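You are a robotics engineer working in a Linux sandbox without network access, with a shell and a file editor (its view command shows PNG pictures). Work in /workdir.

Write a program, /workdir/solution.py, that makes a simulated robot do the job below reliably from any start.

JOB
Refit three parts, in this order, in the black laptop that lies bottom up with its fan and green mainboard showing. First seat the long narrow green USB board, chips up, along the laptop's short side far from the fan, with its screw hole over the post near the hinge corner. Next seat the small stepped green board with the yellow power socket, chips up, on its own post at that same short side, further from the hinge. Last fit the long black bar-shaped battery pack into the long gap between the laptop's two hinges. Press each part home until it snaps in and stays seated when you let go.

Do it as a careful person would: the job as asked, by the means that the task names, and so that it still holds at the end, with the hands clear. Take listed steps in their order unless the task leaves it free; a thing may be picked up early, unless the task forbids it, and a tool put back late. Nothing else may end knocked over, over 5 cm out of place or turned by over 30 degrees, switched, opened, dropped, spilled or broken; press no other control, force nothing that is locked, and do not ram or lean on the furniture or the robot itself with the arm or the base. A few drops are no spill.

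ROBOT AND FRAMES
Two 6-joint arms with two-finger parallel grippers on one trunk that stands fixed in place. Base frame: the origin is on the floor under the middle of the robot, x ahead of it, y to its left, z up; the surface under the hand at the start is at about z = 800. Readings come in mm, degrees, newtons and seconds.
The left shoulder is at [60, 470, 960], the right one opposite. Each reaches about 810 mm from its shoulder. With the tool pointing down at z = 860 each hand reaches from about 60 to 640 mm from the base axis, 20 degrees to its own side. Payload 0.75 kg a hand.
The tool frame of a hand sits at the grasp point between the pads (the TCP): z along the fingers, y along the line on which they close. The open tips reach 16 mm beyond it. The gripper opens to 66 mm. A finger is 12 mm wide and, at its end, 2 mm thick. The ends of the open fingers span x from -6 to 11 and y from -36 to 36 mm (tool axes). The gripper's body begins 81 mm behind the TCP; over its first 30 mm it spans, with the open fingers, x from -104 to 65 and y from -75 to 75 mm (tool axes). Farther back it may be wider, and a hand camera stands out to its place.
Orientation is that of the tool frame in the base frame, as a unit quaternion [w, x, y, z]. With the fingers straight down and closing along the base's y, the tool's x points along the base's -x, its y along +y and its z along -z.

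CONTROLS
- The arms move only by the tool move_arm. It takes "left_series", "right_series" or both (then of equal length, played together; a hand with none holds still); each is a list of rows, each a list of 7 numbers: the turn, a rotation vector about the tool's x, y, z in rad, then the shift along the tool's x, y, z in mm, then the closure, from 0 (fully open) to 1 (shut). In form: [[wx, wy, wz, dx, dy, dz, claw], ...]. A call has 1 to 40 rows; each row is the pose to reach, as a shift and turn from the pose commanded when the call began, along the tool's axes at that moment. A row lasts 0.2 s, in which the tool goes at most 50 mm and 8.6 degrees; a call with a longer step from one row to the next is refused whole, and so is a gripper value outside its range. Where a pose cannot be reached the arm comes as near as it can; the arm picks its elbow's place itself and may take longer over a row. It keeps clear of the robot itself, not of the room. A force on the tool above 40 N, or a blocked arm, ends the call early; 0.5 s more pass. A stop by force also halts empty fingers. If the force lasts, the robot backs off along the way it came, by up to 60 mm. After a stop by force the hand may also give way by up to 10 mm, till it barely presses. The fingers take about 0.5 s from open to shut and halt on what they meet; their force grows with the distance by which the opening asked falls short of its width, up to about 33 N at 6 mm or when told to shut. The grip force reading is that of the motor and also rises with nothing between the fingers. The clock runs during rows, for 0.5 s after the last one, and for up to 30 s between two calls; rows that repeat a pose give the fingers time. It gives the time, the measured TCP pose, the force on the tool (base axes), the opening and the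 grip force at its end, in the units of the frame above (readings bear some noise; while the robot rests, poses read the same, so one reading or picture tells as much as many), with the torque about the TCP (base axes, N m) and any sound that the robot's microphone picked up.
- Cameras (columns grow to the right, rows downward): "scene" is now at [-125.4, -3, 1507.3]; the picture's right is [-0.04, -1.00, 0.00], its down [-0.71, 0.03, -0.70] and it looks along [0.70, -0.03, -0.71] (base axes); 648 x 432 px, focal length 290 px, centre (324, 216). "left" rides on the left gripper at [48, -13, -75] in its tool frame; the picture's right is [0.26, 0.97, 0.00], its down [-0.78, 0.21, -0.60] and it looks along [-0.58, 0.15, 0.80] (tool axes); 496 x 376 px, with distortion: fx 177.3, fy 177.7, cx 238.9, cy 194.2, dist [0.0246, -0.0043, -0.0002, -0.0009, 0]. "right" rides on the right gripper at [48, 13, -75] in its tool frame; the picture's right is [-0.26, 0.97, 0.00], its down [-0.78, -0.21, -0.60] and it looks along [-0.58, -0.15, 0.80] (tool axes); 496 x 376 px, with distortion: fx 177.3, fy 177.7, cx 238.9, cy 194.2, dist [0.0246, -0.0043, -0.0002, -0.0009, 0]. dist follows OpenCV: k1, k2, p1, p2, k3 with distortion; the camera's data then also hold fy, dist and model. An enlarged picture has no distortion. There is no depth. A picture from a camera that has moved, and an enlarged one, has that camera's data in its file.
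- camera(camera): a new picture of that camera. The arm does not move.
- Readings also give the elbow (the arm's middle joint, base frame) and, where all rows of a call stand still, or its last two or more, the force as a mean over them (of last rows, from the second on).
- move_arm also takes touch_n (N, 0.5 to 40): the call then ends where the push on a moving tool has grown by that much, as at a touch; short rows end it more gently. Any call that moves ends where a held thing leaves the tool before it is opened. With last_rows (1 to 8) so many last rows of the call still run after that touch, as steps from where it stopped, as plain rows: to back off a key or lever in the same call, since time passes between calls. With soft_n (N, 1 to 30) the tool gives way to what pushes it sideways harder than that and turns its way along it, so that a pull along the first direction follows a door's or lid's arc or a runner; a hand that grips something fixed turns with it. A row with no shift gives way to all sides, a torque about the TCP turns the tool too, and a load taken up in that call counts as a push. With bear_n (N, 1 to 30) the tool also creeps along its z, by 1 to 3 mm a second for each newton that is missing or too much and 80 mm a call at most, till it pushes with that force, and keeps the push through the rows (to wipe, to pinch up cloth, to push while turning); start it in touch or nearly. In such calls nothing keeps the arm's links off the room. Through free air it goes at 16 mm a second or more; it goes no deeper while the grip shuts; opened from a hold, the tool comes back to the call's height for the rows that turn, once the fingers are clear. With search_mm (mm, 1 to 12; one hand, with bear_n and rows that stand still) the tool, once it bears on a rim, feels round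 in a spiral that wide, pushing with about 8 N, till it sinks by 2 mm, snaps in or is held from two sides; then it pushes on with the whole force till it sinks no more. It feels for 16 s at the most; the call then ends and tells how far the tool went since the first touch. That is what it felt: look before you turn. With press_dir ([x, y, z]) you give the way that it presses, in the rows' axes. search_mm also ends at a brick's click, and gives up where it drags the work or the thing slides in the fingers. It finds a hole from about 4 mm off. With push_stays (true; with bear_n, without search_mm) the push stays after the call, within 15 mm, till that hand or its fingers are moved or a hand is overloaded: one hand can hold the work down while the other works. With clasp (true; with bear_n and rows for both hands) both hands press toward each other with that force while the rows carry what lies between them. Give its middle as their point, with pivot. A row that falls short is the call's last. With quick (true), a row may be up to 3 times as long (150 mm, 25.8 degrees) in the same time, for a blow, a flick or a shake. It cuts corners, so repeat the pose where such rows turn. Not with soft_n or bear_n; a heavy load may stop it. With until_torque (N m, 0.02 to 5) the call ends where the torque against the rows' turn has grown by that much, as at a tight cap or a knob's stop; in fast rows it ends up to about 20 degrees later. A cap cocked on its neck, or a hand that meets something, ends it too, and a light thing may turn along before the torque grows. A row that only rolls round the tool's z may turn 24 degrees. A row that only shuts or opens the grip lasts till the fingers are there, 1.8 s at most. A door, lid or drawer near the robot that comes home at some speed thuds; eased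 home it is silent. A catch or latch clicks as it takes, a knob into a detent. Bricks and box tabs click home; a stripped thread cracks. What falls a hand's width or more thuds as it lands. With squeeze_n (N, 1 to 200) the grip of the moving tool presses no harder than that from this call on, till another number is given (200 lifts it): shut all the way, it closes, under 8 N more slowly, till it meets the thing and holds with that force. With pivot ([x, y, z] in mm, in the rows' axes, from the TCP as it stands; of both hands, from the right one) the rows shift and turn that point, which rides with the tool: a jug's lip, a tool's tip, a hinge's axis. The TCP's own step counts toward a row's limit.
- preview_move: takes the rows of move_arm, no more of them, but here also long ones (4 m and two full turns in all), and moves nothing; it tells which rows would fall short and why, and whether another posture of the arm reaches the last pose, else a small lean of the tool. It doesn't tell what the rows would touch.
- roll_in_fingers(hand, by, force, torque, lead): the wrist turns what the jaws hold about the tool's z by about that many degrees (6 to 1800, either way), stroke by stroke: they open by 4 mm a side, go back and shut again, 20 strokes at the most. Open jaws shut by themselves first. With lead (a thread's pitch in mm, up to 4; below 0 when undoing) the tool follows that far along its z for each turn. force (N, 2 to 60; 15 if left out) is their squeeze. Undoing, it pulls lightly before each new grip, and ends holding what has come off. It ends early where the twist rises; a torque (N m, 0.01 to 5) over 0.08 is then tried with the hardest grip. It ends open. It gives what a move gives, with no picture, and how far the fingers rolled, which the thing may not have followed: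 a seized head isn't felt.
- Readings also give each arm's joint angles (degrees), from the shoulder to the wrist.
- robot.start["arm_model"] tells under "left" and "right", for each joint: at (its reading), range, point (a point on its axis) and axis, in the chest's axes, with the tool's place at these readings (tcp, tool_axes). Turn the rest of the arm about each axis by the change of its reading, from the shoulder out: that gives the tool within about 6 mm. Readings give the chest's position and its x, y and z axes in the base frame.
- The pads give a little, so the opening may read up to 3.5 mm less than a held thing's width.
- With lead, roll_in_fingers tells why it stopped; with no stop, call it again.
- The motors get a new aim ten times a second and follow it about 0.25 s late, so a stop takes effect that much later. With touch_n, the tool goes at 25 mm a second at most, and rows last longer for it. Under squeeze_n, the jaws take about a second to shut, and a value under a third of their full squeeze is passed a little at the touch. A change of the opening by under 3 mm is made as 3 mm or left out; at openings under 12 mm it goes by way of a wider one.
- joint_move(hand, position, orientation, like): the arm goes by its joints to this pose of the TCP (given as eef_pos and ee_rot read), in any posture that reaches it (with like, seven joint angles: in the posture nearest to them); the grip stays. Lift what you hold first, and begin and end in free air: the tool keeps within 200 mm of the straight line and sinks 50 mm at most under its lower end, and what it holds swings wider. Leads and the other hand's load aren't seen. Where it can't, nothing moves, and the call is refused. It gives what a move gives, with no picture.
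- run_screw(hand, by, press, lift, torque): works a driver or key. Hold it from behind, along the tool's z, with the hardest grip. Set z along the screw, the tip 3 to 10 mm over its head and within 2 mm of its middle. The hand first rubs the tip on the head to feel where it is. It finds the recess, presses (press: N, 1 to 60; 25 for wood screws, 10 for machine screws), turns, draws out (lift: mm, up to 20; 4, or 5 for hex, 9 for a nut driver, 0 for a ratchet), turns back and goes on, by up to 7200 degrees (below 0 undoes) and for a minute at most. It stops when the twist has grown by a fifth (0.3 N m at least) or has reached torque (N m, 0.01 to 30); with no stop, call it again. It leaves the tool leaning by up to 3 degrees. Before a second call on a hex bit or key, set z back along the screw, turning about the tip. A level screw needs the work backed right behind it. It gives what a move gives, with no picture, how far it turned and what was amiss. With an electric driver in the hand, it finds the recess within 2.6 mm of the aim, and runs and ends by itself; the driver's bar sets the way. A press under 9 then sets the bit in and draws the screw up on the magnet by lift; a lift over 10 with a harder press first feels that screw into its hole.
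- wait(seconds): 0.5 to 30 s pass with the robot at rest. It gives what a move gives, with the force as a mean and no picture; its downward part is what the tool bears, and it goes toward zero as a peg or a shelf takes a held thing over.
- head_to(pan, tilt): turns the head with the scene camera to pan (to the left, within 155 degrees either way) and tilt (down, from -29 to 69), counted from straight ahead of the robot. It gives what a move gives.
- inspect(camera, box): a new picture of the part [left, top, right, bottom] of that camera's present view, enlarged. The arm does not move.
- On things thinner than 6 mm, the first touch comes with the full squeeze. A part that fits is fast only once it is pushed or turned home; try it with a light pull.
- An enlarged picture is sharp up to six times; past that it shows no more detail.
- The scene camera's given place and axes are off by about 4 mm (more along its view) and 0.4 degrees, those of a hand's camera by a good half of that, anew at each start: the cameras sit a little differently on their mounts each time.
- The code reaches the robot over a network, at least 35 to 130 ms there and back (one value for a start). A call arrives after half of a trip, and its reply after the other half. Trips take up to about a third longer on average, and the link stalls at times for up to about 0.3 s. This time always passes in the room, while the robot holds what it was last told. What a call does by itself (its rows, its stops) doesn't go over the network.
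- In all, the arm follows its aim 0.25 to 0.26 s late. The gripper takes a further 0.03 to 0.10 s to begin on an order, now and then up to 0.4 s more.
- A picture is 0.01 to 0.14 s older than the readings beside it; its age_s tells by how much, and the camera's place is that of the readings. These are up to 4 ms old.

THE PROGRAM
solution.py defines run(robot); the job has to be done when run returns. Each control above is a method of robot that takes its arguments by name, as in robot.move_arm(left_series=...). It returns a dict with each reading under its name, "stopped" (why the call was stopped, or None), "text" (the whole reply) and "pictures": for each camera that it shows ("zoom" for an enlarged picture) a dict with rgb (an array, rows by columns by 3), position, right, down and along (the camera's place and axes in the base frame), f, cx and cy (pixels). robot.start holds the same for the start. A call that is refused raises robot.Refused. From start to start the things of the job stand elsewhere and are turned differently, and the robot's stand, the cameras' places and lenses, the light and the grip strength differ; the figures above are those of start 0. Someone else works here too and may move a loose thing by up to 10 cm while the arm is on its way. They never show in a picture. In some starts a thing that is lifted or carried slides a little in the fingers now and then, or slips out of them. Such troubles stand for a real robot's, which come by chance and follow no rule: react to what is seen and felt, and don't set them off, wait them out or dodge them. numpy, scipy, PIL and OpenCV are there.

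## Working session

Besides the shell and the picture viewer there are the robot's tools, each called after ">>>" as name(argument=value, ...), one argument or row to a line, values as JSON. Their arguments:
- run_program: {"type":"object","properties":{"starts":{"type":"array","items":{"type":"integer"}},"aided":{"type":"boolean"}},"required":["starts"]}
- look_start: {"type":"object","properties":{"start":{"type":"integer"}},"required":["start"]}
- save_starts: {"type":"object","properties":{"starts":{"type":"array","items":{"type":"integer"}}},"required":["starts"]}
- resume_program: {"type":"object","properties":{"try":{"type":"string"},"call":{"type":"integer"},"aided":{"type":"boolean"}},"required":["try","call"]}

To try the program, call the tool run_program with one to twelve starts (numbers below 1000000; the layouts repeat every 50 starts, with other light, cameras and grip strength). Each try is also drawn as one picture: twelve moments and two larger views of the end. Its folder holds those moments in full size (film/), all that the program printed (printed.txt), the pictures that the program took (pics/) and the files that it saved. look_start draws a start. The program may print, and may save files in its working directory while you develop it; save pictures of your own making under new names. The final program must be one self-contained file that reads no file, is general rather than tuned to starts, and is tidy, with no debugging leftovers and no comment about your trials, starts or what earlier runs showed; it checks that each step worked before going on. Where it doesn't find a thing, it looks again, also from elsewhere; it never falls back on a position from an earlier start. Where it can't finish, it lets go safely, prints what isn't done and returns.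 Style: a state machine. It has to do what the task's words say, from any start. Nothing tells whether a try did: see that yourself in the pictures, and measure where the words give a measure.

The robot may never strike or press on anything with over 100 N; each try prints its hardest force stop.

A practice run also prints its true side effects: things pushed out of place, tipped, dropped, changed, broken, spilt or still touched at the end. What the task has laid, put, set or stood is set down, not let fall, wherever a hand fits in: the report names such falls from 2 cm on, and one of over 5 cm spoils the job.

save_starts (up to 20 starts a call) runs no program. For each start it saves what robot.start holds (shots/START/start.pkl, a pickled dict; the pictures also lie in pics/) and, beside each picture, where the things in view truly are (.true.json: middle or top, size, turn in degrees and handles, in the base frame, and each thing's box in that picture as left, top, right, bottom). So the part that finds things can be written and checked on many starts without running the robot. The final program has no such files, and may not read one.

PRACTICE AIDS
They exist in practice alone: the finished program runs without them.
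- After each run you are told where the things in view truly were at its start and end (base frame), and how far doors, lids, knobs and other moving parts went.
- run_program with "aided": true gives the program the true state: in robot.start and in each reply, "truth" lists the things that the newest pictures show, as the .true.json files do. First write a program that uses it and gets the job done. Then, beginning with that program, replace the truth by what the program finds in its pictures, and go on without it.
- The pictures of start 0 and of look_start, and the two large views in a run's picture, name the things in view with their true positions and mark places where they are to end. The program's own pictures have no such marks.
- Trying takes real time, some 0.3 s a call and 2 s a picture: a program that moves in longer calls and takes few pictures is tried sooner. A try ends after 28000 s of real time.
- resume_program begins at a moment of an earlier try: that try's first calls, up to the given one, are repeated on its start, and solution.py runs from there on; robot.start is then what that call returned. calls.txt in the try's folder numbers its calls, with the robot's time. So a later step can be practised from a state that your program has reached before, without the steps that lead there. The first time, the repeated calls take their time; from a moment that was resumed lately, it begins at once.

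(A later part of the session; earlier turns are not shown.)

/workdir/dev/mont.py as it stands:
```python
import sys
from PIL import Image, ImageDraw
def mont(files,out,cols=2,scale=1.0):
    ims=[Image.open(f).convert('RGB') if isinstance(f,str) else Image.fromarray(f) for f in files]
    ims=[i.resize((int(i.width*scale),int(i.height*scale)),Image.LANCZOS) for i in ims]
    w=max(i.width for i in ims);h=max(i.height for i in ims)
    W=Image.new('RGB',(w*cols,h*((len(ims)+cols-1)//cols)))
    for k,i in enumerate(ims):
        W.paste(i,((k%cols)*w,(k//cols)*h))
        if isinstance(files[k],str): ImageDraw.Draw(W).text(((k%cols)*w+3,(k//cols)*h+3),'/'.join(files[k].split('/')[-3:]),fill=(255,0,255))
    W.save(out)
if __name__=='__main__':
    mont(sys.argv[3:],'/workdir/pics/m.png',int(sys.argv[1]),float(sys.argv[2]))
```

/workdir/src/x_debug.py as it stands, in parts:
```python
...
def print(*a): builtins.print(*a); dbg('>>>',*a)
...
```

>>> run_program(
  starts=[603,610,617,620,627,632,635,637,641,645,647,649],
)

```text
start 603: the program ran to its end; ended at 267 s after 213 calls; force stops 0; side effects: none; picture: runs/088_start603/film.png
truly, at the start (base frame, mm): opened laptop middle [534.0, 197.0, 814.0], turned -93.0 degrees; usb board middle [460.0, -99.0, 803.0], turned -90.0 degrees; laptop battery pack middle [333.0, 200.0, 809.0], turned -90.0 degrees; power jack board middle [578.0, -92.0, 803.0], turned -90.0 degrees; black aerial lead middle [529.0, 98.0, 811.0]; grey aerial lead middle [535.0, 95.0, 811.0]; cooling fan middle [506.0, 310.0, 814.0], turned to -0.0 degrees (shut 0.0, open 360.0); laptop lid middle [543.0, 197.0, 803.0], turned to -0.0 degrees (shut 0.0, open 135.0); wireless card middle [662.0, -248.0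, 801.0], turned -78.0 degrees; clock battery middle [593.0, 358.0, 819.0], turned -93.0 degrees
truly, at the end (base frame, mm): opened laptop middle [534.0, 197.0, 814.0], turned -93.0 degrees; cooling fan middle [506.0, 310.0, 814.0], turned to -0.0 degrees (shut 0.0, open 360.0); clock battery middle [593.0, 358.0, 819.0], turned -93.0 degrees; laptop battery pack middle [434.0, 202.0, 816.0], turned -93.0 degrees; laptop lid middle [542.0, 197.0, 803.0], turned to -0.0 degrees (shut 0.0, open 135.0); wireless card middle [662.0, -248.0, 801.0], turned -78.0 degrees; black aerial lead middle [529.0, 98.0, 811.0]; grey aerial lead middle [534.0, 96.0, 811.0]; usb board middle [472.0, 48.0, 815.0], turned -92.0 degrees; power jack board middle [550.0, 42.0, 814.0], turned -96.0 degrees; red tester screwdriver middle [800.0, -338.0, 811.0], turned -123.0 degrees
truly, parts that move: cooling fan turns from 0 (shut) to 360 (open) degrees: -0 at the start, -0 to -0 on the way, -0 at the end; laptop lid turns from 0 (shut) to 135 (open) degrees: -0 at the start, -0 to -0 on the way, -0 at the end; right top drawer slides from 0 (shut) to 340 (open) mm: 0 at the start, 0 to 0 on the way, 0 at the end
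All three parts are seated.

start 610: the program ran to its end; ended at 250 s after 216 calls; force stops 0; side effects: none; picture: runs/088_start610/film.png
truly, at the start (base frame, mm): opened laptop middle [520.0, 130.0, 814.0], turned -75.0 degrees; cooling fan middle [459.0, 229.0, 814.0], turned to -0.0 degrees (shut 0.0, open 360.0); laptop battery pack middle [333.0, 200.0, 809.0], turned -90.0 degrees; clock battery middle [528.0, 302.0, 819.0], turned -75.0 degrees; usb board middle [460.0, -99.0, 803.0], turned -90.0 degrees; laptop lid middle [528.0, 132.0, 803.0], turned to -0.0 degrees (shut 0.0, open 135.0); power jack board middle [578.0, -92.0, 803.0], turned -90.0 degrees; wireless card middle [662.0, -248.0, 801.0], turned -78.0 degrees
truly, at the end (base frame, mm): opened laptop middle [519.0, 131.0, 814.0], turned -75.0 degrees; clock battery middle [528.0, 302.0, 819.0], turned -75.0 degrees; cooling fan middle [459.0, 230.0, 814.0], turned to 0.0 degrees (shut 0.0, open 360.0); wireless card middle [662.0, -248.0, 801.0], turned -78.0 degrees; laptop battery pack middle [422.0, 105.0, 816.0], turned -75.0 degrees; laptop lid middle [527.0, 133.0, 803.0], turned to -0.0 degrees (shut 0.0, open 135.0); usb board middle [505.0, -30.0, 815.0], turned -75.0 degrees; power jack board middle [581.0, -12.0, 814.0], turned -75.0 degrees; red tester screwdriver middle [800.0, -338.0, 811.0], turned -123.0 degrees
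truly, parts that move: cooling fan turns from 0 (shut) to 360 (open) degrees: -0 at the start, -0 to -0 on the way, 0 at the end; laptop lid turns from 0 (shut) to 135 (open) degrees: -0 at the start, -0 to -0 on the way, -0 at the end; right top drawer slides from 0 (shut) to 340 (open) mm: 0 at the start, 0 to 0 on the way, 0 at the end
All three parts are seated.

start 617: the program ran to its end; ended at 265 s after 208 calls; force stops 0; side effects: none; picture: runs/088_start617/film.png
truly, at the start (base frame, mm): opened laptop middle [491.0, 111.0, 814.0], turned -98.0 degrees; laptop battery pack middle [283.0, 150.0, 809.0], turned -90.0 degrees; usb board middle [410.0, -149.0, 803.0], turned -90.0 degrees; cooling fan middle [475.0, 226.0, 814.0], turned to -0.0 degrees (shut 0.0, open 360.0); power jack board middle [528.0, -142.0, 803.0], turned -90.0 degrees; laptop lid middle [499.0, 110.0, 803.0], turned to -0.0 degrees (shut 0.0, open 135.0); clock battery middle [566.0, 265.0, 819.0], turned -98.0 degrees; wireless card middle [612.0, -298.0, 801.0], turned -78.0 degrees
truly, at the end (base frame, mm): opened laptop middle [491.0, 111.0, 814.0], turned -98.0 degrees; cooling fan middle [474.0, 226.0, 814.0], turned to 0.0 degrees (shut 0.0, open 360.0); clock battery middle [566.0, 266.0, 819.0], turned -98.0 degrees; wireless card middle [612.0, -298.0, 801.0], turned -78.0 degrees; laptop battery pack middle [391.0, 126.0, 816.0], turned -99.0 degrees; power jack board middle [491.0, -44.0, 814.0], turned -98.0 degrees; usb board middle [414.0, -30.0, 815.0], turned -98.0 degrees; laptop lid middle [499.0, 110.0, 803.0], turned to -0.0 degrees (shut 0.0, open 135.0); red tester screwdriver middle [750.0, -388.0, 811.0], turned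 -123.0 degrees; nylon spudger middle [557.0, 669.0, 802.0], turned -89.0 degrees; black aerial plug middle [492.0, 64.0, 811.0], turned -74.0 degrees; dust brush middle [585.0, 675.0, 808.0], turned -86.0 degrees; bottom cover middle [794.0, 481.0, 843.0], turned -165.0 degrees; old laptop middle [781.0, 529.0, 823.0], turned -85.0 degrees; old laptop lid middle [780.0, 529.0, 804.0], turned to -0.0 degrees (shut 0.0, open 130.0)
truly, parts that move: cooling fan turns from 0 (shut) to 360 (open) degrees: -0 at the start, -0 to -0 on the way, 0 at the end; laptop lid turns from 0 (shut) to 135 (open) degrees: -0 at the start, -0 to -0 on the way, -0 at the end; old laptop lid turns from 0 (shut) to 130 (open) degrees: -0 at the start, -0 to -0 on the way, -0 at the end; right top drawer slides from 0 (shut) to 340 (open) mm: 0 at the start, 0 to 0 on the way, 0 at the end
inspect: the battery pack is not where it was
All three parts are seated.

start 620: the program ran to its end; ended at 221 s after 179 calls; force stops 0; side effects: none; picture: runs/088_start620/film.png
truly, at the start (base frame, mm): opened laptop middle [516.0, 145.0, 814.0], turned -100.0 degrees; usb board middle [460.0, -99.0, 803.0], turned -90.0 degrees; power jack board middle [578.0, -92.0, 803.0], turned -90.0 degrees; laptop battery pack middle [333.0, 200.0, 809.0], turned -90.0 degrees; laptop lid middle [524.0, 143.0, 803.0], turned to -0.0 degrees (shut 0.0, open 135.0); nylon spudger middle [607.0, 719.0, 802.0], turned -89.0 degrees; dust brush middle [635.0, 725.0, 808.0], turned -86.0 degrees; wireless card middle [662.0, -248.0, 801.0], turned -78.0 degrees; cooling fan middle [502.0, 260.0, 814.0], turned to -0.0 degrees (shut 0.0, open 360.0)
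truly, at the end (base frame, mm): opened laptop middle [516.0, 145.0, 814.0], turned -100.0 degrees; cooling fan middle [502.0, 260.0, 814.0], turned to -0.0 degrees (shut 0.0, open 360.0); clock battery middle [595.0, 298.0, 819.0], turned -100.0 degrees; laptop battery pack middle [417.0, 162.0, 816.0], turned -100.0 degrees; wireless card middle [662.0, -248.0, 801.0], turned -78.0 degrees; laptop lid middle [524.0, 143.0, 803.0], turned to -0.0 degrees (shut 0.0, open 135.0); power jack board middle [513.0, -11.0, 814.0], turned -99.0 degrees; usb board middle [436.0, 5.0, 815.0], turned -100.0 degrees; red tester screwdriver middle [800.0, -338.0, 811.0], turned -123.0 degrees; nylon spudger middle [607.0, 719.0, 802.0], turned -89.0 degrees
truly, parts that move: laptop lid turns from 0 (shut) to 135 (open) degrees: -0 at the start, -0 to -0 on the way, -0 at the end; cooling fan turns from 0 (shut) to 360 (open) degrees: -0 at the start, -0 to -0 on the way, -0 at the end; right top drawer slides from 0 (shut) to 340 (open) mm: 0 at the start, 0 to 0 on the way, 0 at the end
All three parts are seated.

start 627: the program ran to its end; ended at 225 s after 191 calls; force stops 0; side effects: none; picture: runs/088_start627/film.png
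truly, at the start (base frame, mm): opened laptop middle [524.0, 82.0, 814.0], turned -96.0 degrees; usb board middle [460.0, -199.0, 803.0], turned -90.0 degrees; power jack board middle [578.0, -192.0, 803.0], turned -90.0 degrees; nylon spudger middle [607.0, 619.0, 802.0], turned -89.0 degrees; dust brush middle [635.0, 625.0, 808.0], turned -86.0 degrees; left top drawer middle [470.0, 601.0, 635.0], slid to 0.0 (shut 0.0, open 360.0); microfibre cloth middle [649.0, 822.0, 803.0], its own corners [[571.0, 898.0, 803.0], [574.0, 750.0, 803.0], [722.0, 750.0, 803.0], [719.0, 897.0, 803.0]], 100% lying open; laptop battery pack middle [333.0, 100.0, 809.0], turned -90.0 degrees; laptop lid middle [532.0, 81.0, 803.0], turned to -0.0 degrees (shut 0.0, open 135.0); wireless card middle [662.0, -348.0, 801.0], turned -78.0 degrees
truly, at the end (base frame, mm): opened laptop middle [524.0, 82.0, 814.0], turned -96.0 degrees; cooling fan middle [503.0, 196.0, 814.0], turned to -0.0 degrees (shut 0.0, open 360.0); clock battery middle [594.0, 239.0, 819.0], turned -96.0 degrees; wireless card middle [662.0, -348.0, 801.0], turned -78.0 degrees; usb board middle [453.0, -62.0, 815.0], turned -96.0 degrees; power jack board middle [530.0, -73.0, 814.0], turned -97.0 degrees; laptop battery pack middle [424.0, 93.0, 816.0], turned -96.0 degrees; nylon spudger middle [607.0, 619.0, 802.0], turned -89.0 degrees; laptop lid middle [532.0, 81.0, 803.0], turned to -0.0 degrees (shut 0.0, open 135.0); dust brush middle [635.0, 625.0, 808.0], turned -86.0 degrees; red tester screwdriver middle [800.0, -438.0, 811.0], turned -123.0 degrees
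truly, parts that move: left top drawer slides from 0 (shut) to 360 (open) mm: 0 at the start, 0 to 0 on the way, 0 at the end; laptop lid turns from 0 (shut) to 135 (open) degrees: -0 at the start, -0 to -0 on the way, -0 at the end; cooling fan turns from 0 (shut) to 360 (open) degrees: -0 at the start, -0 to -0 on the way, -0 at the end; right top drawer slides from 0 (shut) to 340 (open) mm: 0 at the start, 0 to 0 on the way, 0 at the end
All three parts are seated.

start 632: the program ran to its end; ended at 231 s after 181 calls; force stops 0; side effects: none; picture: runs/088_start632/film.png
truly, at the start (base frame, mm): opened laptop middle [501.0, 135.0, 814.0], turned -93.0 degrees; laptop battery pack middle [333.0, 150.0, 809.0], turned -90.0 degrees; usb board middle [460.0, -149.0, 803.0], turned -90.0 degrees; black aerial lead middle [496.0, 36.0, 811.0]; laptop lid middle [510.0, 134.0, 803.0], turned to -0.0 degrees (shut 0.0, open 135.0); grey aerial lead middle [501.0, 33.0, 811.0]; cooling fan middle [474.0, 248.0, 814.0], turned to -0.0 degrees (shut 0.0, open 360.0); power jack board middle [578.0, -142.0, 803.0], turned -90.0 degrees; clock battery middle [561.0, 296.0, 819.0], turned -93.0 degrees; wireless card middle [662.0, -298.0, 801.0], turned -78.0 degrees
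truly, at the end (base frame, mm): opened laptop middle [501.0, 135.0, 814.0], turned -93.0 degrees; cooling fan middle [473.0, 248.0, 814.0], turned to -0.0 degrees (shut 0.0, open 360.0); clock battery middle [561.0, 296.0, 819.0], turned -93.0 degrees; wireless card middle [662.0, -298.0, 801.0], turned -78.0 degrees; laptop battery pack middle [400.0, 140.0, 816.0], turned -92.0 degrees; laptop lid middle [509.0, 135.0, 803.0], turned to -0.0 degrees (shut 0.0, open 135.0); usb board middle [438.0, -13.0, 815.0], turned -93.0 degrees; power jack board middle [516.0, -20.0, 814.0], turned -101.0 degrees; nylon spudger middle [607.0, 669.0, 802.0], turned -89.0 degrees; red tester screwdriver middle [800.0, -388.0, 811.0], turned -123.0 degrees; black aerial lead middle [496.0, 36.0, 811.0]; grey aerial lead middle [501.0, 33.0, 811.0]
truly, parts that move: laptop lid turns from 0 (shut) to 135 (open) degrees: -0 at the start, -0 to -0 on the way, -0 at the end; cooling fan turns from 0 (shut) to 360 (open) degrees: -0 at the start, -0 to -0 on the way, -0 at the end; right top drawer slides from 0 (shut) to 340 (open) mm: 0 at the start, 0 to 0 on the way, 0 at the end
All three parts are seated.

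start 635: the program ran to its end; ended at 250 s after 204 calls; force stops 0; side effects: none; picture: runs/088_start635/film.png
truly, at the start (base frame, mm): opened laptop middle [535.0, 168.0, 814.0], turned -71.0 degrees; usb board middle [460.0, -99.0, 803.0], turned -90.0 degrees; power jack board middle [579.0, -92.0, 803.0], turned -90.0 degrees; laptop battery pack middle [333.0, 200.0, 809.0], turned -90.0 degrees; black aerial lead middle [567.0, 74.0, 811.0]; grey aerial lead middle [573.0, 74.0, 811.0]; wireless card middle [662.0, -248.0, 801.0], turned -78.0 degrees; cooling fan middle [467.0, 263.0, 814.0], turned to -0.0 degrees (shut 0.0, open 360.0); laptop lid middle [543.0, 171.0, 803.0], turned to -0.0 degrees (shut 0.0, open 135.0); clock battery middle [531.0, 340.0, 819.0], turned -71.0 degrees
truly, at the end (base frame, mm): opened laptop middle [535.0, 168.0, 814.0], turned -71.0 degrees; clock battery middle [531.0, 340.0, 819.0], turned -71.0 degrees; cooling fan middle [467.0, 263.0, 814.0], turned to -0.0 degrees (shut 0.0, open 360.0); laptop battery pack middle [440.0, 136.0, 816.0], turned -71.0 degrees; wireless card middle [662.0, -248.0, 801.0], turned -78.0 degrees; laptop lid middle [543.0, 171.0, 803.0], turned to -0.0 degrees (shut 0.0, open 135.0); black aerial lead middle [567.0, 75.0, 811.0]; grey aerial lead middle [573.0, 74.0, 811.0]; red tester screwdriver middle [801.0, -338.0, 811.0], turned -123.0 degrees; usb board middle [532.0, 7.0, 815.0], turned -71.0 degrees
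truly, parts that move: cooling fan turns from 0 (shut) to 360 (open) degrees: -0 at the start, -0 to -0 on the way, -0 at the end; laptop lid turns from 0 (shut) to 135 (open) degrees: -0 at the start, -0 to -0 on the way, -0 at the end; right top drawer slides from 0 (shut) to 340 (open) mm: 0 at the start, 0 to 0 on the way, 0 at the end
All three parts are seated.

start 637: the program ran to its end; ended at 578 s after 427 calls; force stops 0; side effects: none; picture: runs/088_start637/film.png
truly, at the start (base frame, mm): opened laptop middle [572.0, 109.0, 814.0], turned -86.0 degrees; laptop battery pack middle [383.0, 150.0, 809.0], turned -90.0 degrees; usb board middle [510.0, -149.0, 803.0], turned -90.0 degrees; cooling fan middle [531.0, 218.0, 814.0], turned to -0.0 degrees (shut 0.0, open 360.0); power jack board middle [628.0, -142.0, 803.0], turned -90.0 degrees; laptop lid middle [581.0, 110.0, 803.0], turned to -0.0 degrees (shut 0.0, open 135.0); clock battery middle [612.0, 276.0, 819.0], turned -86.0 degrees; wireless card middle [712.0, -298.0, 801.0], turned -78.0 degrees
truly, at the end (base frame, mm): opened laptop middle [571.0, 110.0, 814.0], turned -86.0 degrees; cooling fan middle [530.0, 219.0, 814.0], turned to 0.0 degrees (shut 0.0, open 360.0); clock battery middle [611.0, 277.0, 819.0], turned -86.0 degrees; laptop battery pack middle [471.0, 103.0, 816.0], turned -86.0 degrees; usb board middle [526.0, -45.0, 815.0], turned -86.0 degrees; wireless card middle [712.0, -298.0, 801.0], turned -78.0 degrees; laptop lid middle [579.0, 110.0, 803.0], turned to -0.0 degrees (shut 0.0, open 135.0); power jack board middle [605.0, -42.0, 814.0], turned -86.0 degrees
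truly, parts that move: cooling fan turns from 0 (shut) to 360 (open) degrees: -0 at the start, -0 to -0 on the way, 0 at the end; laptop lid turns from 0 (shut) to 135 (open) degrees: -0 at the start, -0 to -0 on the way, -0 at the end; right top drawer slides from 0 (shut) to 340 (open) mm: 0 at the start, 0 to 0 on the way, 0 at the end
carry: the right arm was stopped: stopped in row 8 (right hand): the held thing left the tool; the commanded pose is now the measured one
the power socket board lies loose
the power socket board is upside down
turn_over: the right arm was stopped: stopped in row 29 (right hand): the held thing left the tool; the commanded pose is now the measured one
the power socket board is upside down
the battery pack lies loose
All three parts are seated.

start 641: the program ran to its end; ended at 223 s after 186 calls; force stops 0; side effects: none; picture: runs/088_start641/film.png
truly, at the start (base frame, mm): opened laptop middle [539.0, 110.0, 814.0], turned -103.0 degrees; laptop battery pack middle [333.0, 150.0, 809.0], turned -90.0 degrees; usb board middle [460.0, -149.0, 803.0], turned -90.0 degrees; power jack board middle [578.0, -142.0, 803.0], turned -90.0 degrees; cooling fan middle [531.0, 226.0, 814.0], turned to -0.0 degrees (shut 0.0, open 360.0); laptop lid middle [547.0, 108.0, 803.0], turned to -0.0 degrees (shut 0.0, open 135.0); wireless card middle [662.0, -298.0, 801.0], turned -78.0 degrees; clock battery middle [626.0, 258.0, 819.0], turned -103.0 degrees
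truly, at the end (base frame, mm): opened laptop middle [539.0, 110.0, 814.0], turned -103.0 degrees; cooling fan middle [531.0, 226.0, 814.0], turned to 0.0 degrees (shut 0.0, open 360.0); clock battery middle [625.0, 259.0, 819.0], turned -103.0 degrees; wireless card middle [662.0, -298.0, 801.0], turned -78.0 degrees; laptop battery pack middle [441.0, 132.0, 816.0], turned -102.0 degrees; power jack board middle [528.0, -45.0, 814.0], turned -103.0 degrees; usb board middle [452.0, -26.0, 815.0], turned -103.0 degrees; laptop lid middle [547.0, 108.0, 803.0], turned to -0.0 degrees (shut 0.0, open 135.0); nylon spudger middle [607.0, 669.0, 802.0], turned -89.0 degrees; red tester screwdriver middle [800.0, -388.0, 811.0], turned -123.0 degrees; dust brush middle [635.0, 675.0, 808.0], turned -86.0 degrees
truly, parts that move: cooling fan turns from 0 (shut) to 360 (open) degrees: -0 at the start, -0 to -0 on the way, 0 at the end; laptop lid turns from 0 (shut) to 135 (open) degrees: -0 at the start, -0 to -0 on the way, -0 at the end; right top drawer slides from 0 (shut) to 340 (open) mm: 0 at the start, 0 to 0 on the way, 0 at the end
All three parts are seated.

start 645: the program ran to its end; ended at 409 s after 320 calls; force stops 0; side effects: none; picture: runs/088_start645/film.png
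truly, at the start (base frame, mm): opened laptop middle [513.0, 0.0, 814.0], turned -93.0 degrees; laptop battery pack middle [333.0, 100.0, 809.0], turned -90.0 degrees; cooling fan middle [486.0, 113.0, 814.0], turned to -0.0 degrees (shut 0.0, open 360.0); usb board middle [460.0, -199.0, 803.0], turned -90.0 degrees; laptop lid middle [521.0, -1.0, 803.0], turned to -0.0 degrees (shut 0.0, open 135.0); power jack board middle [578.0, -192.0, 803.0], turned -90.0 degrees; black aerial lead middle [508.0, -99.0, 811.0]; clock battery middle [574.0, 161.0, 819.0], turned -93.0 degrees; wireless card middle [662.0, -348.0, 801.0], turned -78.0 degrees
truly, at the end (base frame, mm): opened laptop middle [512.0, 0.0, 814.0], turned -93.0 degrees; usb board middle [449.0, -148.0, 815.0], turned -93.0 degrees; power jack board middle [527.0, -155.0, 814.0], turned -94.0 degrees; wireless card middle [662.0, -348.0, 801.0], turned -78.0 degrees; clock battery middle [573.0, 161.0, 819.0], turned -93.0 degrees; cooling fan middle [485.0, 113.0, 814.0], turned to 0.0 degrees (shut 0.0, open 360.0); nylon spudger middle [607.0, 619.0, 802.0], turned -89.0 degrees; laptop battery pack middle [412.0, 6.0, 816.0], turned -93.0 degrees; laptop lid middle [520.0, 0.0, 803.0], turned to -0.0 degrees (shut 0.0, open 135.0); red tester screwdriver middle [800.0, -438.0, 811.0], turned -123.0 degrees
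truly, parts that move: cooling fan turns from 0 (shut) to 360 (open) degrees: -0 at the start, -0 to 0.1 on the way, 0 at the end; laptop lid turns from 0 (shut) to 135 (open) degrees: -0 at the start, -0 to -0 on the way, -0 at the end; right top drawer slides from 0 (shut) to 340 (open) mm: 0 at the start, 0 to 0 on the way, 0 at the end
the power socket board lies loose
carry: the right arm was stopped: stopped in row 7 (right hand): the held thing left the tool; the commanded pose is now the measured one
the power socket board lies loose
carry: the left arm was stopped: stopped in row 7 (left hand): the held thing left the tool; the commanded pose is now the measured one
All three parts are seated.

start 647: the program ran to its end; ended at 313 s after 225 calls; force stops 0; side effects: none; picture: runs/088_start647/film.png
truly, at the start (base frame, mm): opened laptop middle [596.0, 161.0, 814.0], turned -85.0 degrees; laptop battery pack middle [383.0, 200.0, 809.0], turned -90.0 degrees; cooling fan middle [554.0, 269.0, 814.0], turned to -0.0 degrees (shut 0.0, open 360.0); laptop lid middle [605.0, 162.0, 803.0], turned to -0.0 degrees (shut 0.0, open 135.0); usb board middle [510.0, -99.0, 803.0], turned -90.0 degrees; clock battery middle [634.0, 328.0, 819.0], turned -85.0 degrees; power jack board middle [628.0, -92.0, 803.0], turned -90.0 degrees
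truly, at the end (base frame, mm): opened laptop middle [596.0, 130.0, 814.0], turned -84.0 degrees; cooling fan middle [552.0, 238.0, 814.0], turned to 0.0 degrees (shut 0.0, open 360.0); clock battery middle [631.0, 298.0, 819.0], turned -84.0 degrees; laptop battery pack middle [495.0, 121.0, 816.0], turned -84.0 degrees; wireless card middle [712.0, -248.0, 801.0], turned -78.0 degrees; laptop lid middle [604.0, 131.0, 803.0], turned to -0.0 degrees (shut 0.0, open 135.0); usb board middle [556.0, -26.0, 815.0], turned -84.0 degrees; power jack board middle [634.0, -20.0, 814.0], turned -84.0 degrees
truly, parts that move: cooling fan turns from 0 (shut) to 360 (open) degrees: -0 at the start, -0 to -0 on the way, 0 at the end; laptop lid turns from 0 (shut) to 135 (open) degrees: -0 at the start, -0 to -0 on the way, -0 at the end; right top drawer slides from 0 (shut) to 340 (open) mm: 0 at the start, 0 to 0 on the way, 0 at the end; old laptop lid turns from 0 (shut) to 130 (open) degrees: -0 at the start, -0 to -0 on the way, -0 at the end; left top drawer slides from 0 (shut) to 360 (open) mm: 0 at the start, 0 to 0 on the way, 0 at the end
All three parts are seated.

start 649: the program ran to its end; ended at 383 s after 286 calls; force stops 0; side effects: none; picture: runs/088_start649/film.png
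truly, at the start (base frame, mm): opened laptop middle [508.0, 33.0, 814.0], turned -81.0 degrees; laptop battery pack middle [333.0, 100.0, 809.0], turned -90.0 degrees; cooling fan middle [458.0, 138.0, 814.0], turned to -0.0 degrees (shut 0.0, open 360.0); laptop lid middle [516.0, 34.0, 803.0], turned to -0.0 degrees (shut 0.0, open 135.0); clock battery middle [534.0, 203.0, 819.0], turned -81.0 degrees; usb board middle [460.0, -199.0, 803.0], turned -90.0 degrees; grey aerial lead middle [529.0, -66.0, 811.0]; power jack board middle [579.0, -192.0, 803.0], turned -90.0 degrees
truly, at the end (base frame, mm): opened laptop middle [508.0, 34.0, 814.0], turned -81.0 degrees; usb board middle [477.0, -124.0, 815.0], turned -81.0 degrees; clock battery middle [534.0, 204.0, 819.0], turned -81.0 degrees; power jack board middle [555.0, -114.0, 814.0], turned -81.0 degrees; wireless card middle [662.0, -348.0, 801.0], turned -78.0 degrees; cooling fan middle [458.0, 139.0, 814.0], turned to 0.0 degrees (shut 0.0, open 360.0); nylon spudger middle [607.0, 620.0, 802.0], turned -89.0 degrees; dust brush middle [635.0, 625.0, 808.0], turned -86.0 degrees; laptop battery pack middle [409.0, 18.0, 816.0], turned -81.0 degrees; laptop lid middle [516.0, 35.0, 803.0], turned to -0.0 degrees (shut 0.0, open 135.0); red tester screwdriver middle [801.0, -438.0, 811.0], turned -123.0 degrees
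truly, parts that move: cooling fan turns from 0 (shut) to 360 (open) degrees: -0 at the start, -0 to -0 on the way, 0 at the end; laptop lid turns from 0 (shut) to 135 (open) degrees: -0 at the start, -0 to -0 on the way, -0 at the end; right top drawer slides from 0 (shut) to 340 (open) mm: 0 at the start, 0 to 0 on the way, 0 at the end
carry: the right arm was stopped: stopped in row 6 (right hand): the held thing left the tool; the commanded pose is now the measured one
the USB board lies loose
carry: the right arm was stopped: stopped in row 7 (right hand): the held thing left the tool; the commanded pose is now the measured one
All three parts are seated.
```

```bash
cd /workdir; ls runs | tail -15; ls runs/088_start635; ls runs/088_start635/pics | tail -30; cat runs/088_start635/printed.txt | tail -30
```

```text
087_start434
087_start436
087_start438
088_start603
088_start610
088_start617
088_start620
088_start627
088_start632
088_start635
088_start637
088_start641
088_start645
088_start647
088_start649
calls.txt
film
film.png
pics
printed.txt
solution.py
188_zoom.json
188_zoom.png
190_zoom.json
190_zoom.png
193_zoom.json
193_zoom.png
195_zoom.json
195_zoom.png
198_zoom.json
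198_zoom.png
201_zoom.json
201_zoom.png
203_zoom.json
203_zoom.png
206_zoom.json
206_zoom.png
208_zoom.json
208_zoom.png
210_zoom.json
210_zoom.png
212_zoom.json
212_zoom.png
214_zoom.json
214_zoom.png
216_zoom.json
216_zoom.png
227_zoom.json
227_zoom.png
228_zoom.json
228_zoom.png
All three parts are seated.
```

```bash
cd /workdir; wc solution.py; cmp solution.py old/solution_088.py && echo same; cat dev/res.py
```

```text
 1341  8578 68699 solution.py
same
import sys,re,glob,numpy as np
# per run: counts of sightings in grasp / land, and last misfit of each part
for f in sorted(glob.glob('runs/%s_start*/log.txt'%sys.argv[1])):
    out={}; state=part=None
    for l in open(f):
        m=re.match(r'== (\w+) [\d.]+ (.*)',l)
        if m: state,part=m.group(1),m.group(2)[:3]
        if re.match(r'\d+ [gs] ',l):
            d=out.setdefault(part,{'grasp':0,'land':0,'inspect':0,'press':0}); d[state]=d.get(state,0)+1
            if state=='inspect': d['yaw']=re.findall(r'\[([^\]]*)\]',l)[1].split()[2]
    print(f.split('/')[1][9:].rjust(4),' | '.join('%s g%d l%d i%d %s'%(k,d['grasp'],d['land'],d['inspect'],d.get('yaw')) for k,d in out.items()))
```

View /workdir/runs/088_start635/film.png

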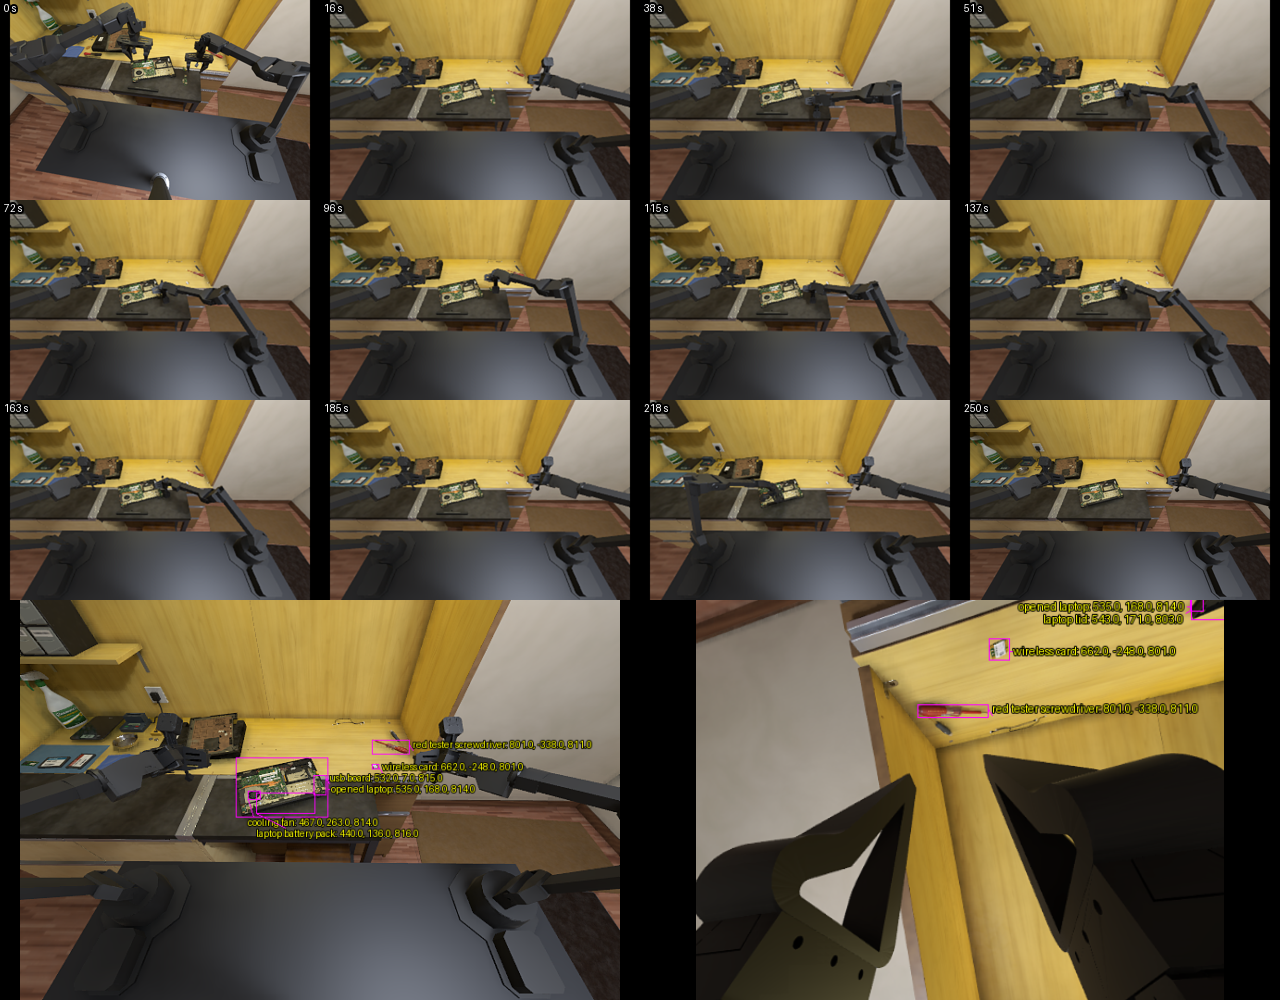

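```bash
cd /workdir; cat runs/088_start635/calls.txt | cut -c1-140 | sed -n 60,235p; ls runs/088_start635/film
```

```text
60 72.2 s move_arm
61 73.6 s move_arm
62 74.8 s move_arm
63 76.0 s move_arm
64 77.2 s move_arm
65 78.3 s move_arm
66 79.5 s move_arm
67 80.9 s move_arm
68 82.3 s move_arm
69 84.3 s move_arm
70 86.2 s move_arm
71 86.3 s inspect
72 86.4 s inspect
73 88.2 s move_arm
74 95.8 s move_arm
75 97.6 s move_arm
76 100.0 s move_arm
77 100.1 s inspect
78 103.0 s move_arm
79 103.1 s inspect
80 104.9 s move_arm
81 106.0 s move_arm
82 107.2 s move_arm
83 108.4 s move_arm
84 108.5 s inspect
85 109.8 s move_arm
86 111.0 s move_arm
87 112.2 s move_arm
88 113.4 s move_arm
89 114.6 s move_arm
90 114.6 s inspect
91 115.8 s move_arm
92 115.9 s inspect
93 117.1 s move_arm
94 117.2 s inspect
95 118.3 s move_arm
96 118.4 s inspect
97 119.6 s move_arm
98 119.7 s inspect
99 122.1 s move_arm
100 122.1 s inspect
101 124.2 s move_arm
102 126.4 s move_arm
103 126.4 s inspect
104 128.2 s move_arm
105 129.4 s move_arm
106 130.6 s move_arm
107 131.7 s move_arm
108 133.1 s move_arm
109 134.2 s move_arm
110 134.3 s inspect
111 135.5 s move_arm
112 136.7 s move_arm
113 136.8 s inspect
114 138.2 s move_arm
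115 138.3 s inspect
116 139.6 s move_arm
117 139.7 s inspect
118 141.1 s move_arm
119 141.1 s inspect
120 143.2 s move_arm
121 145.2 s move_arm
122 147.2 s move_arm
123 147.2 s inspect
124 147.3 s inspect
125 150.2 s move_arm
126 150.2 s inspect
127 150.3 s inspect
128 154.3 s move_arm
129 155.7 s move_arm
130 156.9 s move_arm
131 158.1 s move_arm
132 159.2 s move_arm
133 160.4 s move_arm
134 161.6 s move_arm
135 162.8 s move_arm
136 164.0 s move_arm
137 165.1 s move_arm
138 166.5 s move_arm
139 167.9 s move_arm
140 169.3 s move_arm
141 171.4 s move_arm
142 173.4 s move_arm
143 173.5 s inspect
144 173.6 s inspect
145 175.2 s move_arm
146 177.0 s move_arm
147 184.6 s move_arm
148 190.0 s move_arm
149 191.4 s move_arm
150 193.3 s move_arm
151 193.4 s inspect
152 195.5 s move_arm
153 195.5 s inspect
154 197.6 s move_arm
155 198.7 s move_arm
156 199.9 s move_arm
157 200.0 s inspect
158 201.2 s move_arm
159 201.3 s inspect
160 202.5 s move_arm
161 202.5 s inspect
162 203.7 s move_arm
163 203.8 s inspect
164 205.0 s move_arm
165 205.1 s inspect
166 206.3 s move_arm
167 206.3 s inspect
168 208.3 s move_arm
169 208.4 s inspect
170 210.4 s move_arm
171 212.8 s move_arm
172 212.9 s inspect
173 214.4 s move_arm
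174 215.6 s move_arm
175 215.7 s inspect
176 216.8 s move_arm
177 216.9 s inspect
178 218.1 s move_arm
179 218.2 s inspect
180 219.4 s move_arm
181 219.4 s inspect
182 220.6 s move_arm
183 220.7 s inspect
184 221.9 s move_arm
185 222.1 s inspect
186 223.2 s move_arm
187 223.3 s inspect
188 224.5 s move_arm
189 224.6 s inspect
190 226.0 s move_arm
191 227.5 s move_arm
192 228.9 s move_arm
193 230.3 s move_arm
194 231.7 s move_arm
195 233.5 s move_arm
196 235.4 s move_arm
197 237.4 s move_arm
198 239.2 s move_arm
199 239.3 s inspect
200 239.3 s inspect
201 241.1 s move_arm
202 242.7 s move_arm
203 248.4 s move_arm
204 249.6 s move_arm
00_0s.png
01_16s.png
02_38s.png
03_51s.png
04_72s.png
05_96s.png
06_115s.png
07_137s.png
08_163s.png
09_185s.png
10_218s.png
11_250s.png
```

```bash
cd /workdir; ls runs/088_start635/pics | grep png | tr '\n' ' '; sed -n 200,215p runs/088_start635/calls.txt
```

```text
000_left.png 000_right.png 000_scene.png 002_zoom.png 005_zoom.png 007_scene.png 008_zoom.png 009_zoom.png 010_zoom.png 011_zoom.png 012_zoom.png 013_zoom.png 014_zoom.png 015_zoom.png 016_zoom.png 018_zoom.png 019_zoom.png 020_zoom.png 025_zoom.png 028_zoom.png 030_zoom.png 033_zoom.png 036_zoom.png 038_zoom.png 040_zoom.png 042_zoom.png 045_zoom.png 048_zoom.png 052_zoom.png 054_zoom.png 059_zoom.png 060_zoom.png 067_zoom.png 068_zoom.png 083_zoom.png 084_zoom.png 090_zoom.png 093_zoom.png 098_zoom.png 106_zoom.png 108_zoom.png 110_zoom.png 112_zoom.png 114_zoom.png 117_zoom.png 120_zoom.png 128_zoom.png 132_zoom.png 134_zoom.png 136_zoom.png 138_zoom.png 143_zoom.png 144_zoom.png 146_zoom.png 147_zoom.png 166_zoom.png 167_zoom.png 175_zoom.png 178_zoom.png 182_zoom.png 184_zoom.png 186_zoom.png 188_zoom.png 190_zoom.png 193_zoom.png 195_zoom.png 198_zoom.png 201_zoom.png 203_zoom.png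 206_zoom.png 208_zoom.png 210_zoom.png 212_zoom.png 214_zoom.png 216_zoom.png 227_zoom.png 228_zoom.png 200 239.3 s inspect
201 241.1 s move_arm
202 242.7 s move_arm
203 248.4 s move_arm
204 249.6 s move_arm
```

```bash
cd /workdir; P=runs/088_start635/pics; python3 dev/mont.py 2 1.0 $P/146_zoom.png $P/147_zoom.png $P/166_zoom.png $P/167_zoom.png
```

```text
(no output)
```

View /workdir/pics/m.png

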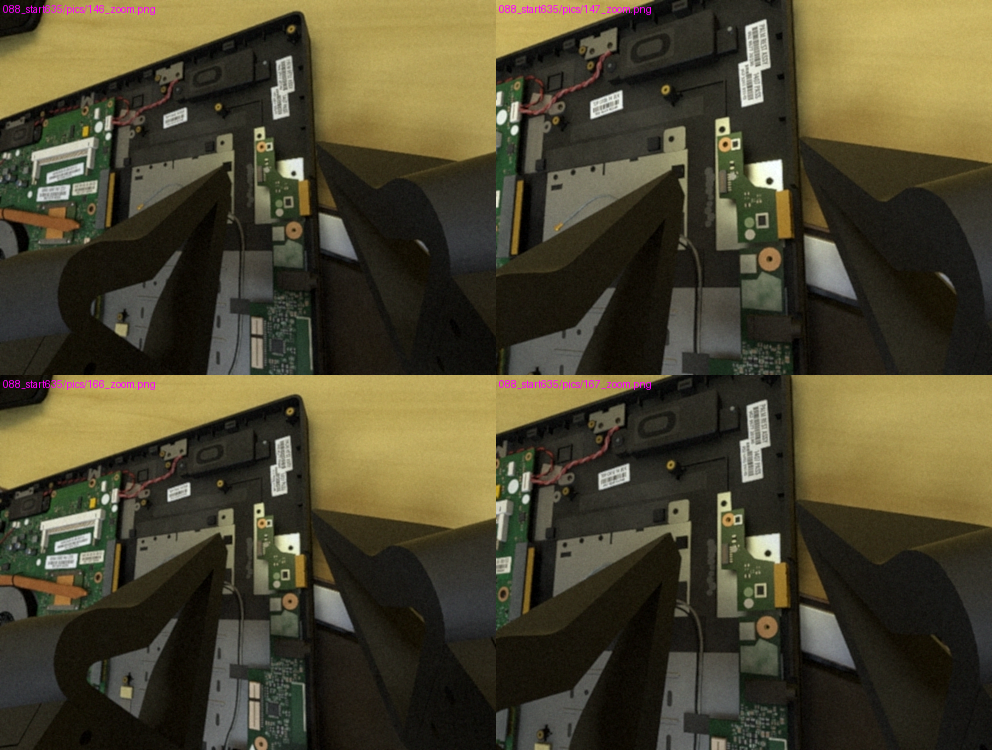

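```bash
cd /workdir; python3 -c "
from PIL import Image
im=Image.open('runs/088_start635/film/11_250s.png'); print(im.size)
w,h=im.size
c=im.crop((int(w*0.34),int(h*0.36),int(w*0.56),int(h*0.58))).resize((990,660),Image.LANCZOS); c.save('pics/end635.png')
"; ls runs/088_start632/pics | grep png | tr '\n' ' '; grep -n "inspect" runs/088_start632/calls.txt | awk '{printf "%s:%s ", $1,$2}'
```

```text
(640, 400)
000_left.png 000_right.png 000_scene.png 002_zoom.png 005_zoom.png 007_scene.png 008_zoom.png 009_zoom.png 010_zoom.png 011_zoom.png 012_zoom.png 013_zoom.png 014_zoom.png 015_zoom.png 017_zoom.png 018_zoom.png 019_zoom.png 021_zoom.png 026_zoom.png 029_zoom.png 031_zoom.png 037_zoom.png 039_zoom.png 042_zoom.png 044_zoom.png 046_zoom.png 050_zoom.png 054_zoom.png 056_zoom.png 061_zoom.png 062_zoom.png 066_zoom.png 067_zoom.png 080_zoom.png 081_zoom.png 087_zoom.png 090_zoom.png 097_zoom.png 099_zoom.png 101_zoom.png 104_zoom.png 106_zoom.png 108_zoom.png 110_zoom.png 114_zoom.png 119_zoom.png 121_zoom.png 123_zoom.png 128_zoom.png 129_zoom.png 136_zoom.png 137_zoom.png 151_zoom.png 152_zoom.png 160_zoom.png 163_zoom.png 167_zoom.png 169_zoom.png 171_zoom.png 173_zoom.png 176_zoom.png 178_zoom.png 181_zoom.png 183_zoom.png 187_zoom.png 189_zoom.png 191_zoom.png 193_zoom.png 205_zoom.png 206_zoom.png 2:2:4.3 4:4:8.1 7:7:9.5 8:8:12.0 9:9:12.1 10:10:13.2 11:11:13.3 12:12:13.9 13:13:14.0 14:14:14.5 15:15:16.9 16:16:19.1 17:17:21.2 18:18:21.7 22:22:31.9 24:24:34.2 26:26:36.7 31:31:42.1 33:33:43.4 35:35:44.8 37:37:46.1 39:39:48.7 42:42:53.1 45:45:56.6 47:47:58.0 51:51:64.2 52:52:64.4 55:55:68.3 56:56:68.4 66:66:84.2 67:67:84.3 72:72:92.6 74:74:95.6 80:80:102.7 82:82:104.1 84:84:105.5 86:86:106.8 88:88:108.2 90:90:109.5 92:92:112.3 95:95:116.7 99:99:121.4 101:101:123.1 103:103:124.7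 107:107:131.4 108:108:131.5 114:114:138.6 115:115:138.8 127:127:157.6 128:128:157.7 135:135:176.8 137:137:179.0 141:141:183.6 143:143:184.9 145:145:186.2 147:147:187.6 149:149:188.9 151:151:191.1 154:154:195.3 156:156:196.9 159:159:199.5 161:161:200.9 163:163:202.2 165:165:203.6 176:176:221.3 177:177:221.5 
```

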